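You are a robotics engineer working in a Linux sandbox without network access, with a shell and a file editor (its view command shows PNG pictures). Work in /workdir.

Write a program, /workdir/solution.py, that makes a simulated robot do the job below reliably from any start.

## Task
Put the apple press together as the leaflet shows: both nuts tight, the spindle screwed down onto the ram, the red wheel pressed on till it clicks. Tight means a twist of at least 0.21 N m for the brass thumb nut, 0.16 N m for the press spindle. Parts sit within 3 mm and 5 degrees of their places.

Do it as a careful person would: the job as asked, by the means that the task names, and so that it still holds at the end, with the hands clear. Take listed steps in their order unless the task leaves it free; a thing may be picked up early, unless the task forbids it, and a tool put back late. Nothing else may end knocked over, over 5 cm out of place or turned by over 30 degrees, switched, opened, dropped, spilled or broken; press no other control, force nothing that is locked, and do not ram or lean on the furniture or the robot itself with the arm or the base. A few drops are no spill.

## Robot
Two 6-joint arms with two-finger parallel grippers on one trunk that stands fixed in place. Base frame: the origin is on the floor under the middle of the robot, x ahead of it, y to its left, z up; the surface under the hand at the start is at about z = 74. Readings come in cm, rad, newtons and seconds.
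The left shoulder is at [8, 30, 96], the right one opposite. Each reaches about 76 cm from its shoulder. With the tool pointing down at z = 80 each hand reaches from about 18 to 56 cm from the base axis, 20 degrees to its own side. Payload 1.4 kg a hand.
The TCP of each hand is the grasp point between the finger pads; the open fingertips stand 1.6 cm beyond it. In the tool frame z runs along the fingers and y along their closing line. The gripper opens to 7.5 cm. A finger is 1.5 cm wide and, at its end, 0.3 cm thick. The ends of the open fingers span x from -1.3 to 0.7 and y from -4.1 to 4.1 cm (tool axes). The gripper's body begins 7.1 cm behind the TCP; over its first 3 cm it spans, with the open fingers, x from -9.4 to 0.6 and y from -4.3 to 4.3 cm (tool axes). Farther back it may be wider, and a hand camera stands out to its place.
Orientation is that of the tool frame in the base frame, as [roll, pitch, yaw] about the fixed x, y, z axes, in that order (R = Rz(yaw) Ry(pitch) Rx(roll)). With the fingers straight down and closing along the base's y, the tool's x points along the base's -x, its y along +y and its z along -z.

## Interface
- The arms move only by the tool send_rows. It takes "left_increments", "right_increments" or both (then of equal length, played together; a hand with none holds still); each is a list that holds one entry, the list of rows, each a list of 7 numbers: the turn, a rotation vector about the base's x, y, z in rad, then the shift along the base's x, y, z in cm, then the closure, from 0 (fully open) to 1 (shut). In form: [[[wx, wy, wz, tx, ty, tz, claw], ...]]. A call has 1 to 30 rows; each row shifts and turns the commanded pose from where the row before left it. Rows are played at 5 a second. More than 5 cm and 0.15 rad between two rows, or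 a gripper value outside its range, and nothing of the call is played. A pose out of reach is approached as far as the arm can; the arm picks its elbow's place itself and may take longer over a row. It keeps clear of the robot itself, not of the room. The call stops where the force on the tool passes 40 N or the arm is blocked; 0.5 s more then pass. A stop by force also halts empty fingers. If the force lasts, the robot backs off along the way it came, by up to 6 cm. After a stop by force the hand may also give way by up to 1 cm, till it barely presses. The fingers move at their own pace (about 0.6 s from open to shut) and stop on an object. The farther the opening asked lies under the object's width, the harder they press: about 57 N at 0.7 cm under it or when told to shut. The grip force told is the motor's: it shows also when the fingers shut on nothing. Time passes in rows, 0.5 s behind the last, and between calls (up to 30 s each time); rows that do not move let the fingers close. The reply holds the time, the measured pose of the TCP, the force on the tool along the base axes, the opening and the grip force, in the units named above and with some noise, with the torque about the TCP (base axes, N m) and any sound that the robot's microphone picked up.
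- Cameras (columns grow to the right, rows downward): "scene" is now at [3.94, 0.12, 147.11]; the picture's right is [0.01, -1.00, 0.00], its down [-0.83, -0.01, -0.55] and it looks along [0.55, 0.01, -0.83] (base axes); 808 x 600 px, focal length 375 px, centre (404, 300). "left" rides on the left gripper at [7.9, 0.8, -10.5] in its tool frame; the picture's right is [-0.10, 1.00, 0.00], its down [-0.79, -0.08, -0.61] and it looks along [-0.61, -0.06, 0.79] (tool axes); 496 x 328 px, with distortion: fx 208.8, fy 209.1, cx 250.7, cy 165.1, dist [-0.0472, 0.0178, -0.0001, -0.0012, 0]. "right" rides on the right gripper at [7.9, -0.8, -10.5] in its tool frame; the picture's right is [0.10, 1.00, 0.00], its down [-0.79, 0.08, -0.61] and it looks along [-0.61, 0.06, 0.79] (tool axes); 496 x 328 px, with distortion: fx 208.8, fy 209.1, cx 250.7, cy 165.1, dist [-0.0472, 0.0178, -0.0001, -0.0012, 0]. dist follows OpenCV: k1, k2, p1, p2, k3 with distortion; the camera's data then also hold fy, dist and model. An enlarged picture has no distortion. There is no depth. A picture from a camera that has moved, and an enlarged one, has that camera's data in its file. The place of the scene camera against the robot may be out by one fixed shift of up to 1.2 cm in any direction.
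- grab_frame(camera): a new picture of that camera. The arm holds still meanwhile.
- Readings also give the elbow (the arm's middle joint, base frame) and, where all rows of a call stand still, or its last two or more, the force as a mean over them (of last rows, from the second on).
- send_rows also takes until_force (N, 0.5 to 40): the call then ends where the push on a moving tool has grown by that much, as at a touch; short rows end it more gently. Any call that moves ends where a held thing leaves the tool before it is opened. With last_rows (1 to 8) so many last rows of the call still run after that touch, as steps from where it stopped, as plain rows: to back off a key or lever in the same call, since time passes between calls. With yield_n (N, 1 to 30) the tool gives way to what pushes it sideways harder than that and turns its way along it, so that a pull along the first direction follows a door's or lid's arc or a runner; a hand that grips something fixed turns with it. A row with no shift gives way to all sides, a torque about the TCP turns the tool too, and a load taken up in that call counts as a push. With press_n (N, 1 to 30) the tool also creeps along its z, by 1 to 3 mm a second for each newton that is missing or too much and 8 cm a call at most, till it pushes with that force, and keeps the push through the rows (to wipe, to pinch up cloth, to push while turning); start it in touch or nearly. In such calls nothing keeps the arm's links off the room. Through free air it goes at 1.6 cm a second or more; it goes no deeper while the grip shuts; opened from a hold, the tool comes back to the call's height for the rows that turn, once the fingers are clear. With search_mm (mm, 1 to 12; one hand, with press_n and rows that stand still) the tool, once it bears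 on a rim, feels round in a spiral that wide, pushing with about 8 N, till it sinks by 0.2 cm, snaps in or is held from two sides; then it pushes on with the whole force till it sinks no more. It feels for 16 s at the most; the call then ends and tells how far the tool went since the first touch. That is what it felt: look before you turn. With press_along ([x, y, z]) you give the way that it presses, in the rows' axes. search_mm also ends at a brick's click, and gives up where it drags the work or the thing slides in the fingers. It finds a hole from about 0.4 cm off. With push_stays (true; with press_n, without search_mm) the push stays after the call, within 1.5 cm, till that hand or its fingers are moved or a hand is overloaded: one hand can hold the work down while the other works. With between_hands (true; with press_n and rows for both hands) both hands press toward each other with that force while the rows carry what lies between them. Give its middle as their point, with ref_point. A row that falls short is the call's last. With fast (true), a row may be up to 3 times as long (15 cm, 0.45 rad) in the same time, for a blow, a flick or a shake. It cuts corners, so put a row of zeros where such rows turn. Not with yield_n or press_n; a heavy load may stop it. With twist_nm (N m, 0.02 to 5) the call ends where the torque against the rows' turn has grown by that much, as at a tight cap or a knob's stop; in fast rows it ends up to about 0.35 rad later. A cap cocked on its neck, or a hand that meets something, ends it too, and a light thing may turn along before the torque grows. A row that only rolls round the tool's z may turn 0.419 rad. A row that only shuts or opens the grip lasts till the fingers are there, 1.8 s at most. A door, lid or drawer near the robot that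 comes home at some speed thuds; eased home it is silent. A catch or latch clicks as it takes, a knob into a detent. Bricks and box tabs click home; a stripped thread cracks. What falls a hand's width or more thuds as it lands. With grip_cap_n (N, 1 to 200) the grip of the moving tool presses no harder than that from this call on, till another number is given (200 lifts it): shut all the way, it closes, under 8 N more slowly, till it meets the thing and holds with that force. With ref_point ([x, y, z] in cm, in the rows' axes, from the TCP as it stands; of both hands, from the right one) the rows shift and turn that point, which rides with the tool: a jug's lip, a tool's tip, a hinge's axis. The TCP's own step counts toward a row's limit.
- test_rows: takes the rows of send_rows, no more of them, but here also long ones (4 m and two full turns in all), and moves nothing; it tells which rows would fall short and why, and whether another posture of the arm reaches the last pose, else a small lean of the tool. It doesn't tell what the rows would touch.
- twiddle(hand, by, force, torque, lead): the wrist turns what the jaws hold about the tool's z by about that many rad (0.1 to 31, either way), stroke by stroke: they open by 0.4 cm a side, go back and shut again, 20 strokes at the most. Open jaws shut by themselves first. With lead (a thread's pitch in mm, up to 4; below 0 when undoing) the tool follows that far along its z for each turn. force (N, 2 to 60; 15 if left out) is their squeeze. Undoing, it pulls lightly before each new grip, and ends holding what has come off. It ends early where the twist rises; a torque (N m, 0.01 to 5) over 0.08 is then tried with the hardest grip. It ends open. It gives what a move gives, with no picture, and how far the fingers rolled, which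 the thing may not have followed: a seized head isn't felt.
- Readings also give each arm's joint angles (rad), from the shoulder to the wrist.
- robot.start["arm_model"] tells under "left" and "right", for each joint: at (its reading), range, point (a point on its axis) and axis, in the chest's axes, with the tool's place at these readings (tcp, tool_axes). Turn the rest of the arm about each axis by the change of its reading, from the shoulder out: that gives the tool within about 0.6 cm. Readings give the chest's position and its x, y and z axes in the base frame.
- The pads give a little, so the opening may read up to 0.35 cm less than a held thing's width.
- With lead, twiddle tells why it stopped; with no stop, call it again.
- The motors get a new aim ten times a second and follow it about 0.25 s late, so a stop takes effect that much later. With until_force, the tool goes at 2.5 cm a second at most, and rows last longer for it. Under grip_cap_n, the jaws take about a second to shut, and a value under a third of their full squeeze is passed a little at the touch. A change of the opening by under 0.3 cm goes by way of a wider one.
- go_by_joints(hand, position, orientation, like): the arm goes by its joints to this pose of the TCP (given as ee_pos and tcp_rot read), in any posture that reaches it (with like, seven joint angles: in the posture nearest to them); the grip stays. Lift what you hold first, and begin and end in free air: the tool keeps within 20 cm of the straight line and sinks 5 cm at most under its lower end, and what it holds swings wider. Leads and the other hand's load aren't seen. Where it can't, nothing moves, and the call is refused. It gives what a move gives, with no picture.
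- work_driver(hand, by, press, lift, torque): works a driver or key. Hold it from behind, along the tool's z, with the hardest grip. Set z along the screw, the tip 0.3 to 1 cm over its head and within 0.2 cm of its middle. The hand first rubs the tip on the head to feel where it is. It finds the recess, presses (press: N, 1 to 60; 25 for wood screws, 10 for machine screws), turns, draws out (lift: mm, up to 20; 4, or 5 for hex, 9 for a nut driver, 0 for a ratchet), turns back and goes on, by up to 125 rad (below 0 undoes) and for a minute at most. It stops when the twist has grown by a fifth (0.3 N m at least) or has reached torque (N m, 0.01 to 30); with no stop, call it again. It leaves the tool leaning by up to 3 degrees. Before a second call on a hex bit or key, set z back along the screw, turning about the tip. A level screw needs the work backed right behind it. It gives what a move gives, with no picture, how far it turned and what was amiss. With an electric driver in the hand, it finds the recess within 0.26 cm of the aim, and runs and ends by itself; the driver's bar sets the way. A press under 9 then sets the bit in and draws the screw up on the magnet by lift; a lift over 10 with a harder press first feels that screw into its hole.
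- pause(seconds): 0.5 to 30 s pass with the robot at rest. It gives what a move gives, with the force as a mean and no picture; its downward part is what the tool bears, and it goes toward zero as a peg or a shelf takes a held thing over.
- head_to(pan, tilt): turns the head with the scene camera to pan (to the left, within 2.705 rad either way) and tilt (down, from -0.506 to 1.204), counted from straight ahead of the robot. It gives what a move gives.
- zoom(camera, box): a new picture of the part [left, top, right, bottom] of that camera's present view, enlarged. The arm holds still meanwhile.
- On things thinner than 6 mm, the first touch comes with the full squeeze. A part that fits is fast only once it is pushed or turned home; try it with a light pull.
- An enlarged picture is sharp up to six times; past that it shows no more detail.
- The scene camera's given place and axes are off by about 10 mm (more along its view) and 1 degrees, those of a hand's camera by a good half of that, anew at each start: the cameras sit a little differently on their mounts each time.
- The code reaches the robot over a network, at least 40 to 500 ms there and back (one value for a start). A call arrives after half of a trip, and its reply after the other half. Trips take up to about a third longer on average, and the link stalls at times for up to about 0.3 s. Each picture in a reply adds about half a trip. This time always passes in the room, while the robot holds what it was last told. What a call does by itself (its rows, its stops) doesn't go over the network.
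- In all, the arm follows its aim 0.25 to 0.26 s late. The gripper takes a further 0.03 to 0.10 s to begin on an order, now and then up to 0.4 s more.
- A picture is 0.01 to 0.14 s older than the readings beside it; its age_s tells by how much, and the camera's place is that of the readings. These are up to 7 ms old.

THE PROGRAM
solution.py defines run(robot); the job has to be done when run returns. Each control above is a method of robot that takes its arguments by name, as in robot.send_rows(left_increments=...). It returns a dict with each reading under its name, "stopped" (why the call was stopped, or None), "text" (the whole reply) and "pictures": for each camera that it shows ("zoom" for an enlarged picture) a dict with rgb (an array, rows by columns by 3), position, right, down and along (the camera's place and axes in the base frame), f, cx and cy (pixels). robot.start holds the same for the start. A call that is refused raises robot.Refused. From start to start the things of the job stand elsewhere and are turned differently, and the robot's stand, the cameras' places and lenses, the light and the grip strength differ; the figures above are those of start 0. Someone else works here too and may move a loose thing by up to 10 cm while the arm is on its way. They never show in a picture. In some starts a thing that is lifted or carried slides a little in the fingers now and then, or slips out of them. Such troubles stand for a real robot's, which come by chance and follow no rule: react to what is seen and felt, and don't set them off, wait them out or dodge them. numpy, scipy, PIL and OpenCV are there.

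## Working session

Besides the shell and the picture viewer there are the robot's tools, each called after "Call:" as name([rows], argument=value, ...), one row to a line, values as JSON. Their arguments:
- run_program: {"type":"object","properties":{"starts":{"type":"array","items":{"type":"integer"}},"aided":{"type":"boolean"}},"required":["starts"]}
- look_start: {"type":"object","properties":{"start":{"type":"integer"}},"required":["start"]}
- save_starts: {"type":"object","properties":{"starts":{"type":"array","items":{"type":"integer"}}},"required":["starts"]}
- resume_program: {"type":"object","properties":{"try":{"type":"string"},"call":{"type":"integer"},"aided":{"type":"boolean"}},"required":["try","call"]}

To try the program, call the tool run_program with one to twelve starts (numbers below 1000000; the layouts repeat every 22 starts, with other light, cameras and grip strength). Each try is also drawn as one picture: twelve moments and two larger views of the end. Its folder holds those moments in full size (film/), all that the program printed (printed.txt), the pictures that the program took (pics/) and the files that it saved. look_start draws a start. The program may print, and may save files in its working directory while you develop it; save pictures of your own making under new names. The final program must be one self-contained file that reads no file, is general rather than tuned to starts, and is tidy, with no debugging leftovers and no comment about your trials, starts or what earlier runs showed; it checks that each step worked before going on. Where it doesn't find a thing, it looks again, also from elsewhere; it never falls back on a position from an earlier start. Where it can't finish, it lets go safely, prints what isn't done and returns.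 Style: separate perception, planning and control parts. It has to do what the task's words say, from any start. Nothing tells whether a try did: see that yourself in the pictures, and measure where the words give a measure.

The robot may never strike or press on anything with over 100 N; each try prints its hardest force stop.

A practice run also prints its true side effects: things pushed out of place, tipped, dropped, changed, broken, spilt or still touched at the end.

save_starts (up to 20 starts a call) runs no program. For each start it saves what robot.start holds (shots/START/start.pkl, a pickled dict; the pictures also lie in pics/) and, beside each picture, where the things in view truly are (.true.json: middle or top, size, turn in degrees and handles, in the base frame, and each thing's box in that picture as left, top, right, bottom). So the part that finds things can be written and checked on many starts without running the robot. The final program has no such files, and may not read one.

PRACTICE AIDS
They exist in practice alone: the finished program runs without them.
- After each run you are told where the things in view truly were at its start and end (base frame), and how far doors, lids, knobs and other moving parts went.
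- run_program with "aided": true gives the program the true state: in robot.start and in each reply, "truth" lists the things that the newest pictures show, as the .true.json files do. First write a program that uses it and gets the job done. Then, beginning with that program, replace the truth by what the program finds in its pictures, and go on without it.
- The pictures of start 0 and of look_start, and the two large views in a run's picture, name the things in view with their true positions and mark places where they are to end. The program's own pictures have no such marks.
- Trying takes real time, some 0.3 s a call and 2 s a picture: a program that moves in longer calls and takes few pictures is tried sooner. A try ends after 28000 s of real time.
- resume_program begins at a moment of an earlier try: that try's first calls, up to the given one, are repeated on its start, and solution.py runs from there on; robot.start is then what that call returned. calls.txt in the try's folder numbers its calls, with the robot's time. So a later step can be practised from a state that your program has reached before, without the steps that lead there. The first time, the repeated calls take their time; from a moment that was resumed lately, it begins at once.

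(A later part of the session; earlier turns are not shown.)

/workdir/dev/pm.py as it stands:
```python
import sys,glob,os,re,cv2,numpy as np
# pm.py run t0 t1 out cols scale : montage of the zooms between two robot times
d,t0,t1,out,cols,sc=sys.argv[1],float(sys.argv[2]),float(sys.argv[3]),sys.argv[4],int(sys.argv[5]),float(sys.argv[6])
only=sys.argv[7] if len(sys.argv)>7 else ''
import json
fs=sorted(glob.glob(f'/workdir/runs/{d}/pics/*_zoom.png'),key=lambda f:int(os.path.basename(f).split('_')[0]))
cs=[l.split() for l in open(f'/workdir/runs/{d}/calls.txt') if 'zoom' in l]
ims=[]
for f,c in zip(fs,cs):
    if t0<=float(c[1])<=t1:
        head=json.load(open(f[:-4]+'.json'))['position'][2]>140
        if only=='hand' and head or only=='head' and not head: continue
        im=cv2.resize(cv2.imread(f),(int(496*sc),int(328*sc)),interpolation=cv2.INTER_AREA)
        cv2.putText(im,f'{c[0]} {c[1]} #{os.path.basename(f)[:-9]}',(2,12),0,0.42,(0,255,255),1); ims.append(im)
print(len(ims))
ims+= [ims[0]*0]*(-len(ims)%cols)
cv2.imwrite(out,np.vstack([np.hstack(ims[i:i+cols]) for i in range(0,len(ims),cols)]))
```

Call:
run_program(starts=[38,34])

```text
start 38: the program ran to its end; ended at 118 s after 66 calls; force stops 0; side effects: press ram is still touched; picture: runs/067_start38/film.png
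truly, at the start (base frame, cm): oak stave middle [44.3, 28.3, 79.6], turned -90.0 degrees; oak stave middle [44.3, 24.1, 79.6], turned -90.0 degrees; oak stave middle [44.3, 19.9, 79.6], turned -90.0 degrees; oak stave middle [44.3, 15.7, 79.6], turned -90.0 degrees; oak stave middle [49.5, 28.3, 79.6], turned -90.0 degrees; oak stave middle [49.5, 24.1, 79.6], turned -90.0 degrees; oak stave middle [49.5, 19.9, 79.6], turned -90.0 degrees; oak stave middle [49.5, 15.7, 79.6], turned -90.0 degrees; oak stave middle [54.7, 28.3, 79.6], turned -90.0 degrees; oak stave middle [54.7, 24.1, 79.6], turned -90.0 degrees; oak stave middle [54.7, 19.9, 79.6], turned -90.0 degrees; oak stave middle [54.7, 15.7, 79.6], turned -90.0 degrees; black hoop middle [69.1, 18.0, 74.8], turned 127.0 degrees; flanged hoop middle [69.4, -25.3, 74.8], turned -17.0 degrees; pressing ram middle [46.9, -2.5, 78.9], turned -174.0 degrees; cross beam middle [42.6, -31.0, 75.6], turned -87.0 degrees
truly, at the end (base frame, cm): oak stave middle [44.3, 28.3, 79.6], turned -90.0 degrees; oak stave middle [44.3, 24.1, 79.6], turned -90.0 degrees; oak stave middle [44.3, 19.9, 79.6], turned -90.0 degrees; oak stave middle [44.3, 15.7, 79.6], turned -90.0 degrees; oak stave middle [49.5, 28.3, 79.6], turned -90.0 degrees; oak stave middle [49.5, 24.1, 79.6], turned -90.0 degrees; oak stave middle [49.5, 19.9, 79.6], turned -90.0 degrees; oak stave middle [49.5, 15.7, 79.6], turned -90.0 degrees; oak stave middle [54.7, 28.3, 79.6], turned -90.0 degrees; oak stave middle [54.7, 24.1, 79.6], turned -90.0 degrees; oak stave middle [54.7, 19.9, 79.6], turned -90.0 degrees; oak stave middle [54.7, 15.7, 79.6], turned -90.0 degrees; black hoop middle [69.1, 18.0, 74.8], turned 127.0 degrees; flanged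 hoop middle [69.4, -25.3, 74.8], turned -17.0 degrees; pressing ram middle [47.1, -3.1, 80.5], turned -174.0 degrees; cross beam middle [42.9, -31.3, 75.6], turned -92.0 degrees

start 34: the program ran to its end; ended at 174 s after 103 calls; force stops 0; side effects: none; picture: runs/067_start34/film.png
truly, at the start (base frame, cm): oak stave middle [34.3, 33.3, 79.6], turned -90.0 degrees; oak stave middle [34.3, 29.1, 79.6], turned -90.0 degrees; oak stave middle [34.3, 24.9, 79.6], turned -90.0 degrees; oak stave middle [34.3, 20.7, 79.6], turned -90.0 degrees; oak stave middle [39.5, 33.3, 79.6], turned -90.0 degrees; oak stave middle [39.5, 29.1, 79.6], turned -90.0 degrees; oak stave middle [39.5, 24.9, 79.6], turned -90.0 degrees; oak stave middle [39.5, 20.7, 79.6], turned -90.0 degrees; oak stave middle [44.7, 33.3, 79.6], turned -90.0 degrees; oak stave middle [44.7, 29.1, 79.6], turned -90.0 degrees; oak stave middle [44.7, 24.9, 79.6], turned -90.0 degrees; oak stave middle [44.7, 20.7, 79.6], turned -90.0 degrees; black hoop middle [36.8, 4.9, 74.8], turned -42.0 degrees; flanged hoop middle [60.1, -26.0, 74.8], turned -173.0 degrees; pressing ram middle [43.5, -21.0, 78.9], turned -90.0 degrees; cross beam middle [33.1, -30.5, 75.6], turned -80.0 degrees
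truly, at the end (base frame, cm): oak stave middle [34.3, 33.3, 79.6], turned -90.0 degrees; oak stave middle [34.3, 29.1, 79.6], turned -90.0 degrees; oak stave middle [34.3, 24.9, 79.6], turned -90.0 degrees; oak stave middle [34.3, 20.7, 79.6], turned -90.0 degrees; oak stave middle [39.5, 33.3, 79.6], turned -90.0 degrees; oak stave middle [39.5, 29.1, 79.6], turned -90.0 degrees; oak stave middle [39.5, 24.9, 79.6], turned -90.0 degrees; oak stave middle [39.5, 20.7, 79.6], turned -90.0 degrees; oak stave middle [44.7, 33.3, 79.6], turned -90.0 degrees; oak stave middle [44.7, 29.1, 79.6], turned -90.0 degrees; oak stave middle [44.7, 24.9, 79.6], turned -90.0 degrees; oak stave middle [44.7, 20.7, 79.6], turned -90.0 degrees; black hoop middle [36.8, 4.9, 74.8], turned -42.0 degrees; flanged hoop middle [60.1, -26.0, 74.8], turned -173.0 degrees; pressing ram middle [41.1, -18.4, 78.9], turned -89.0 degrees; cross beam middle [46.0, -25.2, 76.1], turned 3.0 degrees
```

```bash
cd /workdir; for s in 38 34; do grep -v "^ fix\|   reach\|^  [a-z]* *[a-z]* \[" runs/067_start$s/log.txt | cut -c1-200 | tail -45; echo ======; done
```

```text
!! SETBACK ("the right hand's camera does not find its fingers",) ['_attempt', '_get_ready', 'calibrate', '_measure_mount']
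Setback at 5 s: the right hand's camera does not find its fingers
!! SETBACK ("the right hand's camera does not find its fingers",) ['_attempt', '_get_ready', 'calibrate', '_measure_mount']
Setback at 17 s: the right hand's camera does not find its fingers
!! SETBACK ("the right hand's camera does not find its fingers",) ['_attempt', '_get_ready', 'calibrate', '_measure_mount']
Setback at 29 s: the right hand's camera does not find its fingers
READY False call 26 t 29 missing []
   black hoop [68.7 17.7 74. ] 127
   flanged hoop [ 69.2 -25.5  74. ] 163
PLAN spindle right w 3.18 lean -4 pinch [0. 0. 8.] early 0.0 -0.0/-0.0 from [ 51.5 -28.9  74. ] to [ 51.5 -28.9  74. ] table
   closed 2.73 3.18
   lifted 3.424324233546102
topple spindle 0.7547381718478462 2.1016688342574668
PLAN beam right w 3.6 lean 0 pinch [0.  0.  1.2] early 0.0 -0.3/-0.3 from [ 42.4 -31.4  74. ] to [ 42.4 -31.4  74. ] table
   closed 3.57 3.6
   lifted 3.8069826388147163
topple beam 0.06886032920288465 3.0
PLAN ram right w 2.96 lean -13 pinch [0.  0.  7.6] early 0.0 -0.0/-0.0 from [46.6 -2.9 74. ] to [46.6 -2.9 74. ] table
   closed 2.88 2.96
   lifted 1.5486101561961192
   lifted 1.7147219527785325
!! SETBACK ('the ram does not come up',) ['run', '_attempt', 'topple', 'pick']
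Setback at 118 s: the ram does not come up
Traceback (most recent call last):
  File "/workdir/dev/e35.py", line 28, in run
    j.upset=True;j._work();j._finish()
                 ~~~~~~~^^
  File "/workdir/dev/prog.py", line 2879, in _work
    self._attempt(self._step)
    ~~~~~~~~~~~~~^^^^^^^^^^^^
  File "/workdir/dev/prog.py", line 2870, in _attempt
    action(*arguments)
    ~~~~~~^^^^^^^^^^^^
  File "/workdir/dev/e22.py", line 18, in step
    print('== STEP',self.k,self._next_seat().kind,clock(self),'real',time.strftime('%H:%M:%S'));pickle.dump(self,open('s%02d.pkl'%self.k,'wb'))
                           ~~~~~~~~~~~~~~~^^
  File "/workdir/dev/prog.py", line 2954, in _next_seat
    return next((seat for seat in self.seats if not seat.done), self.seats[-1])
                                                                ~~~~~~~~~~^^^^
IndexError: list index out of range

END call 66 t 118
======
!! SETBACK ('no place to set the beam down',) ['_attempt', 'step', '_step', '_clear_hands']
Setback at 148 s: no place to set the beam down
== STEP 4 ram call 73 t 148 real 17:26:53
!! SETBACK ('no place to set the beam down',) ['_attempt', 'step', '_step', '_clear_hands']
Setback at 150 s: no place to set the beam down
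== STEP 5 ram call 75 t 150 real 17:26:55
!! SETBACK ('no place to set the beam down',) ['_attempt', 'step', '_step', '_clear_hands']
Setback at 152 s: no place to set the beam down
== STEP 6 ram call 77 t 152 real 17:26:57
!! SETBACK ('no place to set the beam down',) ['_attempt', 'step', '_step', '_clear_hands']
Setback at 154 s: no place to set the beam down
== STEP 7 ram call 79 t 154 real 17:26:58
!! SETBACK ('no place to set the beam down',) ['_attempt', 'step', '_step', '_clear_hands']
Setback at 156 s: no place to set the beam down
== STEP 8 ram call 81 t 156 real 17:27:00
!! SETBACK ('no place to set the beam down',) ['_attempt', 'step', '_step', '_clear_hands']
Setback at 158 s: no place to set the beam down
== STEP 9 ram call 83 t 158 real 17:27:02
!! SETBACK ('no place to set the beam down',) ['_attempt', 'step', '_step', '_clear_hands']
Setback at 160 s: no place to set the beam down
== STEP 10 ram call 85 t 160 real 17:27:03
!! SETBACK ('no place to set the beam down',) ['_attempt', 'step', '_step', '_clear_hands']
Setback at 162 s: no place to set the beam down
== STEP 11 ram call 87 t 162 real 17:27:05
!! SETBACK ('no place to set the beam down',) ['_attempt', 'step', '_step', '_clear_hands']
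Setback at 164 s: no place to set the beam down
== STEP 12 ram call 89 t 164 real 17:27:06
!! SETBACK ('no place to set the beam down',) ['_attempt', 'step', '_step', '_clear_hands']
Setback at 166 s: no place to set the beam down
!! SETBACK ('no place to set the beam down',) ['run', '_finish', '_attempt', '_clear_hands']
Setback at 168 s: no place to set the beam down
!! SETBACK ('no place to set the beam down',) ['run', '_finish', '_attempt', '_clear_hands']
Setback at 170 s: no place to set the beam down
!! SETBACK ('no place to set the beam down',) ['run', '_finish', '_attempt', '_clear_hands']
Setback at 172 s: no place to set the beam down
 panorama 16
  there? beam [ 42.  -21.4  85.1] ['0.12/247'] vis 1.00
  there? wheel [ 63.1 -48.3  74. ] ['0.00/0'] vis 1.00
  there? flanged hoop [ 59.7 -26.8  74. ] ['0.00/0'] vis 1.00
  there? nut [ 48.2 -53.8  74. ] ['0.00/0'] vis 1.00
  search beam None
  search ram (array([ 40.7, -19.2,  74. ]), 0, np.float32(1.9180574), False)
  search spindle (array([ 43. , -10.1,  74.5]), 82, np.float32(1.5407141), False)
Not done: ram (not fitted), beam (not fitted), spindle (not fitted)
END call 103 t 172
======
```

```bash
cd /workdir; grep -v "^  [a-z]* *[a-z]* \[" runs/067_start34/log.txt | cut -c1-200 | head -70; python3 dev/pm.py 067_start34 100 200 /tmp/a.png 4 0.6
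```

```text
   balance right 1080 [1.12 1.08 1.15]
 fix 0 r ok press 0.91/246 | hand turn [-3.9  2.5  1.8] shift [-0.02 -1.86 -0.57] | 0.1s
 fix 1 r ok press 0.93/341 | hand turn [-0.8 -0.3  0.1] shift [-0.14 -0.35 -0.09] | 0.1s
 fix 2 r ok press 0.89/252 | hand turn [ 0.5 -0.3 -0.1] shift [0.16 0.2  0.18] | 0.1s
 fix 3 r ok press 0.90/263 | hand turn [-0.   0.1 -0.1] shift [-0.01 -0.07  0.  ] | 0.1s
   balance left 987 [1.05 1.05 1.11]
 fix 4 l ok press 0.92/333 | hand turn [1.6 2.2 1.6] shift [-0.37 -0.21 -0.36] | 0.1s
 fix 5 l ok press 0.88/310 | hand turn [-0.4  0.7  0.1] shift [-0.22 -0.1   0.31] | 0.1s
 fix 6 l ok press 0.91/318 | hand turn [ 0.2 -0.1 -0. ] shift [-0.05  0.27 -0.3 ] | 0.1s
 fix 7 l ok press 0.88/283 | hand turn [0.1 0.1 0.1] shift [0.05 0.11 0.03] | 0.1s
READY True call 38 t 79 missing []
   black hoop [36.4  4.2 74. ] 138
   flanged hoop [ 59.7 -26.8  74. ] 7
PLAN spindle right w 3.18 lean -13 pinch [0. 0. 8.] early 0.0 -0.0/-0.0 from [ 40.2 -12.1  74. ] to [ 40.2 -12.1  74. ] table
   reach 0 turn [-0.  -0.1  0.1] shift [ 0.02  0.02 -0.06] F [-2.9 -3.   0. ] w 4.73
 fix 8 r ok press 0.86/745 spindle 0.90/262 | hand turn [-0.  0. -0.] shift [-0.03  0.01  0.06] | turn [-0.   0.  -0.3] shift [-0.01  0.    0.  ] 0.2s
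   reach 0 turn [-0.  -0.1 -0.2] shift [ 0.05  0.01 -0.11] F [-2.9 -3.   0. ] w 4.73
   reach 1 turn [ 0.1 -0.1  0. ] shift [-0.05  0.   -0.1 ] F [-0.7 -1.   1.6] w 4.73
   closed 2.74 3.18
   lifted 3.6870148068607307
topple spindle 0.6624287028943496 2.036499213370356
PLAN beam right w 3.6 lean 0 pinch [0.  0.  1.2] early 0.0 -0.2/-0.2 from [ 32.7 -31.3  74. ] to [ 32.7 -31.3  74. ] table
   reach 0 turn [ 0.1 -0.5  0.1] shift [0.15 0.13 0.13] F [-1.7 -0.1 -1.1] w 5.17
 fix 10 r ok ram 0.05/13 beam 0.98/583 | hand turn [ 0.3 -0.5 -0.2] shift [ 0.28  0.24 -0.06] | turn [-0.  0. -0.] shift [-0.   -0.01  0.  ] 0.1s
   reach 1 turn [ 0.2  0.  -0. ] shift [-0.02  0.05  0.03] F [-3.5  0.5  2.4] w 5.17
 fix 12 r ok ram 0.06/14 beam 0.99/507 | hand turn [ 0. -0.  0.] shift [-0.02  0.07  0.07] | turn [-0.  0.  0.] shift [0. 0. 0.] 0.1s
   reach 0 turn [ 0.2  0.2 -0.1] shift [ 0.12 -0.01  0.02] F [-3.5  0.5  2.4] w 5.17
   reach 1 turn [ 0.2 -0.3 -0.3] shift [-0.    0.06  0.04] F [0.7 0.7 1.5] w 5.17
   closed 3.56 3.6
   lifted 3.9905349162558537
topple beam -0.4047870074344839 3.0
!! SETBACK ('out of reach for the right arm',) ['run', '_attempt', 'topple', 'go']
Setback at 135 s: out of reach for the right arm
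PLAN ram right w 2.96 lean -1 pinch [0.  0.  7.6] early 0.0 -0.0/-0.0 from [ 43.1 -21.8  74. ] to [ 43.1 -21.8  74. ] table
   ## ['heard: thud']
   reach 0 turn [-0.1 -0.1  0.3] shift [ 0.11 -0.02 -0.39] F [-1.3  0.1 -1.5] w 4.57
 fix 14 r BAD block 0.96/217 ram 0.10/27 | hand turn [0. 0. 0.] shift [0. 0. 0.] | turn [0. 0. 0.] shift [0. 0. 0.] 0.1s
!! SETBACK ('the ram is not where it was',) ['_attempt', 'topple', 'pick', '_close_in']
Setback at 141 s: the ram is not where it was
== STEP 1 ram call 67 t 141 real 17:26:49
!! SETBACK ('no place to set the beam down',) ['_attempt', 'step', '_step', '_clear_hands']
Setback at 144 s: no place to set the beam down
== STEP 2 ram call 69 t 144 real 17:26:50
!! SETBACK ('no place to set the beam down',) ['_attempt', 'step', '_step', '_clear_hands']
Setback at 146 s: no place to set the beam down
== STEP 3 ram call 71 t 146 real 17:26:52
!! SETBACK ('no place to set the beam down',) ['_attempt', 'step', '_step', '_clear_hands']
Setback at 148 s: no place to set the beam down
== STEP 4 ram call 73 t 148 real 17:26:53
!! SETBACK ('no place to set the beam down',) ['_attempt', 'step', '_step', '_clear_hands']
Setback at 150 s: no place to set the beam down
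== STEP 5 ram call 75 t 150 real 17:26:55
!! SETBACK ('no place to set the beam down',) ['_attempt', 'step', '_step', '_clear_hands']
Setback at 152 s: no place to set the beam down
== STEP 6 ram call 77 t 152 real 17:26:57
!! SETBACK ('no place to set the beam down',) ['_attempt', 'step', '_step', '_clear_hands']
Setback at 154 s: no place to set the beam down
== STEP 7 ram call 79 t 154 real 17:26:58
!! SETBACK ('no place to set the beam down',) ['_attempt', 'step', '_step', '_clear_hands']
Setback at 156 s: no place to set the beam down
== STEP 8 ram call 81 t 156 real 17:27:00
!! SETBACK ('no place to set the beam down',) ['_attempt', 'step', '_step', '_clear_hands']
Setback at 158 s: no place to set the beam down
== STEP 9 ram call 83 t 158 real 17:27:02
!! SETBACK ('no place to set the beam down',) ['_attempt', 'step', '_step', '_clear_hands']
Setback at 160 s: no place to set the beam down
== STEP 10 ram call 85 t 160 real 17:27:03
!! SETBACK ('no place to set the beam down',) ['_attempt', 'step', '_step', '_clear_hands']
Setback at 162 s: no place to set the beam down
== STEP 11 ram call 87 t 162 real 17:27:05
14
```

View /tmp/a.png

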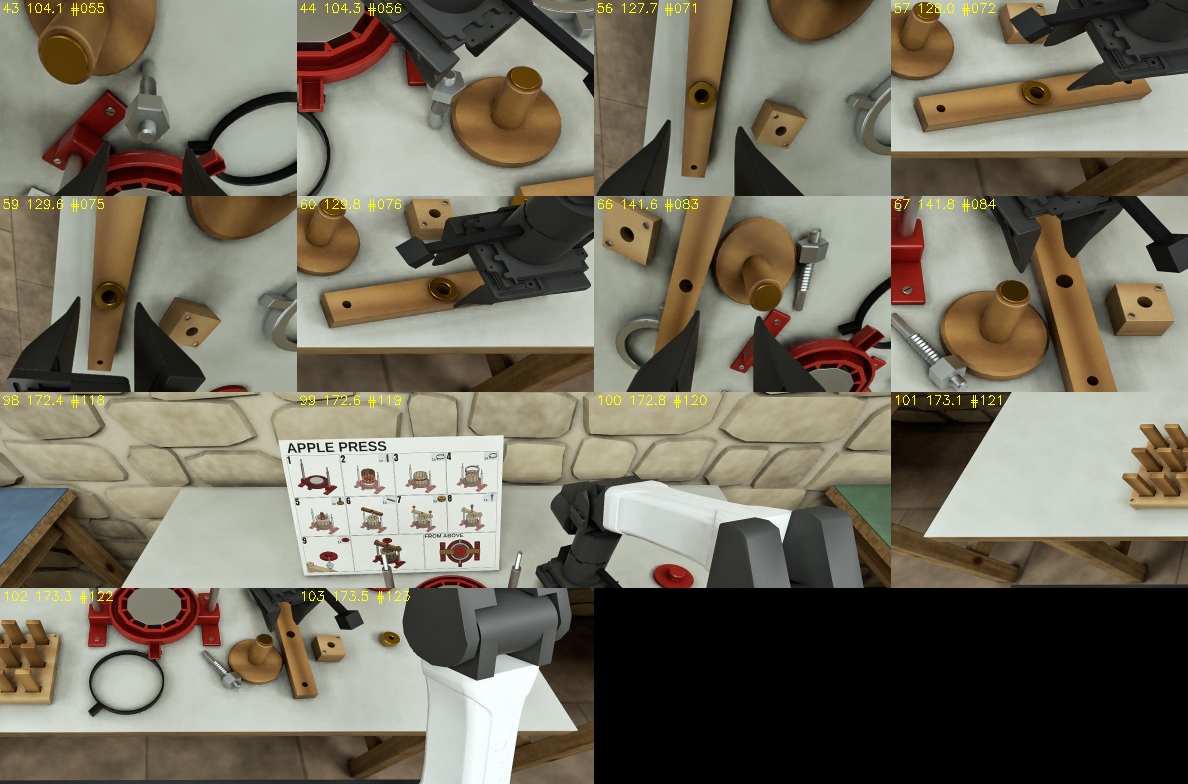

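```bash
cd /workdir; sed -n 1,160p src/57_search.py | sed -n 1,54p; sed -n 76,160p src/57_search.py; grep -n "def corners_of" -A8 src/*.py; grep -n "def resting_spread" -A14 src/*.py;  grep -n "def is_level" -A4 src/*.py; grep -n "def part_outline" -A28 src/50_models.py
```

```text
# =============================================================================
# Perception: finding things anywhere on the table
# =============================================================================

def grid(xs, ys, step, height=TABLE_TOP):
    x, y = np.meshgrid(np.arange(xs[0], xs[1] + 1e-6, step), np.arange(ys[0], ys[1] + 1e-6, step))
    return np.column_stack([x.ravel(), y.ravel(), np.full(x.size, height)])


def disc(radius):
    return cv2.getStructuringElement(cv2.MORPH_ELLIPSE, (2 * radius + 1, 2 * radius + 1))


@functools.lru_cache(maxsize=None)
def marks_of(kind):
    """Points on a thing and the material that a picture from above shows at each."""
    if kind == "leaflet":
        return apply(LEAFLET_LEAN, [(0, y, z) for y, z in LEAFLET_REDS]), np.full(len(LEAFLET_REDS), RED)
    bodies = [Body(kind, SHAPES[kind])] + [Body("stave", SHAPES["stave"], pose(slot)) for slot in RACK_SLOTS if kind == "rack"]
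    middle, reach = bodies[0].bounds()
    random = np.random.default_rng(0)
    points, materials = [], []
    for eye in middle + circle(40, 6) + 55 * Z:
        aims = middle + reach * random.uniform(-1, 1, (300, 3))
        if "hoop" in kind:
            aims[:20] = [random.uniform(lug.low, lug.high) for lug in SHAPES[kind][1:3] * 10]
        rays = unit(aims - eye)
        depth, material = cast(bodies, eye, rays)[:2]
        chosen = np.isfinite(depth) & ((material == RED) | (kind != "press"))
        points.append(eye + rays[chosen] * (depth[chosen, None] + 0.1))
        materials.append(material[chosen])
    order = random.permutation(sum(map(len, points)))[:160]
    return np.vstack(points)[order], np.concatenate(materials)[order]


class Clues:
    """What a view shows of each material that the known bodies don't account for."""

    STEP = 2

    def __init__(self, view):
        self.view = view
        size = tuple(int(n) for n in view.size // self.STEP)
        smooth = cv2.GaussianBlur(view.image.mean(2), (0, 0), 1.1)
        slope = np.hypot(cv2.Sobel(smooth, cv2.CV_32F, 1, 0), cv2.Sobel(smooth, cv2.CV_32F, 0, 1)) / 8
        busy = cv2.resize(ramp(slope, 0.011, 0.022), size, interpolation=cv2.INTER_AREA)
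        busy = cv2.morphologyEx(cv2.dilate(busy, disc(1)), cv2.MORPH_CLOSE, disc(3))
        colours = cv2.resize(view.image, size, interpolation=cv2.INTER_AREA)
        self.odds = material_odds(colours)
        self.odds[ROOM] = self.odds[ROBOT] = 1
        self.grey = self.odds[TABLE].copy()
        self.odds[TABLE] *= (1 - busy) * ramp(np.ptp(colours, axis=2), 0.12, 0.07) * ramp(colours.mean(2), 0.35, 0.5)
        cells = np.clip((pixels + 0.5) / self.STEP, 0, np.array(self.depth.shape[::-1]) - 1).astype(int)
        return (cells[..., 1], cells[..., 0]), np.where(np.all(np.abs(pixels + 0.5 - (cells + 0.5) * self.STEP) < 2, -1), depth, np.inf)

    def explain(self, bodies):
        eye, along = self.view.camera.position, self.view.camera.pose[:3, 2]
        for body in bodies:
            (rows, columns), _ = self._cells(corners_of(body))
            window = np.s_[rows.min():rows.max() + 1, columns.min():columns.max() + 1]
            rows, columns = np.mgrid[window]
            rays = self.view.rays((np.column_stack([columns.ravel(), rows.ravel()]) + 0.5) * self.STEP - 0.5)
            depth, material = cast([body], eye, rays)[:2]
            depth = (depth * np.abs(rays @ along)).reshape(rows.shape)
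            self.known[window] = np.where(depth < self.depth[window], material.reshape(rows.shape), self.known[window])
            self.depth[window] = np.minimum(depth, self.depth[window])
        self.gains = None

    def gain(self, points, materials):
        """From 1, where a point would explain something new, to -1, where the picture speaks against it."""
        if self.gains is None:
            explained = np.max([cv2.dilate((self.known == m).astype(np.uint8), disc(3)) * odds for m, odds in enumerate(self.odds)], 0)
            standing = np.isfinite(self.depth).astype(np.uint8)
            explained = np.maximum(explained, (cv2.dilate(standing, disc(6)) - standing) * self.grey)
            self.gains = self.shown * (1 - explained) - 0.8 * (1 - self.shown)
        cells, depth = self._cells(points)
        return np.where((depth > 3) & (depth < self.depth[cells] + 0.3), self.gains[(materials, *cells)], 0)

    def on_table(self, points):
        """Whether some points lie on the table, with nothing unknown on them."""
        cells, depth = self._cells(points)
        plain = (self.odds[TABLE][cells] > 0.5) | (cv2.dilate(np.isfinite(self.depth).astype(np.uint8), disc(6))[cells] > 0)
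        return np.isfinite(depth) & self.table[cells] & plain


def likely_poses(clues, kind, rest, places, count):
    """The places and yaws at which a thing, resting in some way, explains the most, with their scores."""
    points, materials = marks_of(kind)
    points = apply(rest, points)
    period = PERIODS[kind] if rest[2, 2] > 0.99 else 2 * np.pi
    size = np.linalg.norm(points[:, :2], axis=1).max()
    yaws = np.arange(0, max(period, 1e-6), np.clip(0.9 / size, 3 * DEG, 30 * DEG))

    def scores(spots, turns, chosen):
        turned_points = np.einsum("nij,pj->npi", rot(np.outer(yaws, Z)), points[chosen]).astype(np.float32)
        where = places[spots, None].astype(np.float32) + turned_points[turns]
        return clues.gain(where, materials[chosen]).mean(1)

    spots, turns = (index.ravel() for index in np.mgrid[:len(places), :len(yaws)])
    for used, kept in ((4, 40000), (16, 2000), (160, 2000)):
        score = scores(spots, turns, slice(used))
        best = np.argsort(-score)[:kept]
        spots, turns, score = spots[best], turns[best], score[best]
    found = []
    while len(found) < count and len(score) and score[0] > 0.08:
        found.append((score[0], upright(*places[spots[0]], yaws[turns[0]]) @ rest))
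        apart = (np.linalg.norm(places[spots] - places[spots[0]], axis=1) > max(1.2, 0.3 * size)) \
            | (np.abs(wrap(yaws[turns] - yaws[turns[0]], max(period, 1e-6))) > 25 * DEG)
        spots, turns, score = spots[apart], turns[apart], score[apart]
    return found


def resting_spread(part, shift, turn):
    """Covariance of a thing that can only slide and turn on what it stands on."""
    if part.askew:
        return spread(max(turn, 2), max(shift, 0.2))
    is_round = not PERIODS[part.kind] and tilt_of(part.pose) < 0.1
    return spread((0.05, 0.05, 0 if is_round else turn), (shift, shift, 0.01))


def find(kind, clues, bodies, places, rests=(np.eye(4),), count=4):
    """The best fitting thing of a kind that the clues hold, or None. In a near view its edges have to fit closely."""
    guesses = sorted((guess for rest in rests for guess in likely_poses(clues, kind, rest, places, count)), key=lambda g: -g[0])
    best, best_merit, near = None, 0, clues.view.camera.parent is not None
    for score, where in guesses[:2 * count]:
        if score < 0.45 * guesses[0][0] or best_merit > 1.25 * score + 0.5:
            break
        part = Part(kind, where)
        part.cov = resting_spread(part, 0.5, 12 if kind == "spindle" else 7)
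        fit = Fit([clues.view], [part], bodies + [part], [part], passes=2 + near)
        points, materials = marks_of(kind)
        score = clues.gain(apply(part.pose, points), materials).mean()
        part.merit = score + fit.support[part]
        if score > 0.12 and fit.support[part] > 0.55 and fit.seen[part] > 12 and part.merit > best_merit \
                and (not near or fit.evidence() > 2):
            best, best_merit = part, part.merit
    return best
src/20_solids.py:168:def corners_of(body):
src/20_solids.py-169-    middle, reach = body.bounds()
src/20_solids.py-170-    return middle + reach * np.array(list(itertools.product((-1, 1), repeat=3)))
src/20_solids.py-171-
src/20_solids.py-172-
src/20_solids.py-173-def spread(turn, shift):
src/20_solids.py-174-    """Covariance of a pose from its standard deviations in degrees and cm."""
src/20_solids.py-175-    return np.diag(np.concatenate([np.ones(3) * np.asarray(turn) * DEG, np.ones(3) * shift]) ** 2)
src/57_search.py:136:def resting_spread(part, shift, turn):
src/57_search.py-137-    """Covariance of a thing that can only slide and turn on what it stands on."""
src/57_search.py-138-    if part.askew:
src/57_search.py-139-        return spread(max(turn, 2), max(shift, 0.2))
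src/57_search.py-140-    is_round = not PERIODS[part.kind] and tilt_of(part.pose) < 0.1
src/57_search.py-141-    return spread((0.05, 0.05, 0 if is_round else turn), (shift, shift, 0.01))
src/57_search.py-142-
src/57_search.py-143-
src/57_search.py-144-def find(kind, clues, bodies, places, rests=(np.eye(4),), count=4):
src/57_search.py-145-    """The best fitting thing of a kind that the clues hold, or None. In a near view its edges have to fit closely."""
src/57_search.py-146-    guesses = sorted((guess for rest in rests for guess in likely_poses(clues, kind, rest, places, count)), key=lambda g: -g[0])
src/57_search.py-147-    best, best_merit, near = None, 0, clues.view.camera.parent is not None
src/57_search.py-148-    for score, where in guesses[:2 * count]:
src/57_search.py-149-        if score < 0.45 * guesses[0][0] or best_merit > 1.25 * score + 0.5:
src/57_search.py-150-            break
src/10_geometry.py:87:def is_level(p):
src/10_geometry.py-88-    """Whether a pose is upright or upside down."""
src/10_geometry.py-89-    return abs(p[2, 2]) > 0.98
src/10_geometry.py-90-
src/10_geometry.py-91-
171:def part_outline(kind):
172-    eye = np.array([0, 0, 1e3])
173-    points = np.vstack([solid.edges(eye, 0.9)[0] for solid in SHAPES[kind]])
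174-    if kind in ("ram", "spindle"):
175-        points = np.vstack([points, [sphere[:3] for sphere in string_of((0, 0, 0), (0, 0, 9), 0, 1)]])
176-    return Outline(np.column_stack([points, np.zeros(len(points))]))
```

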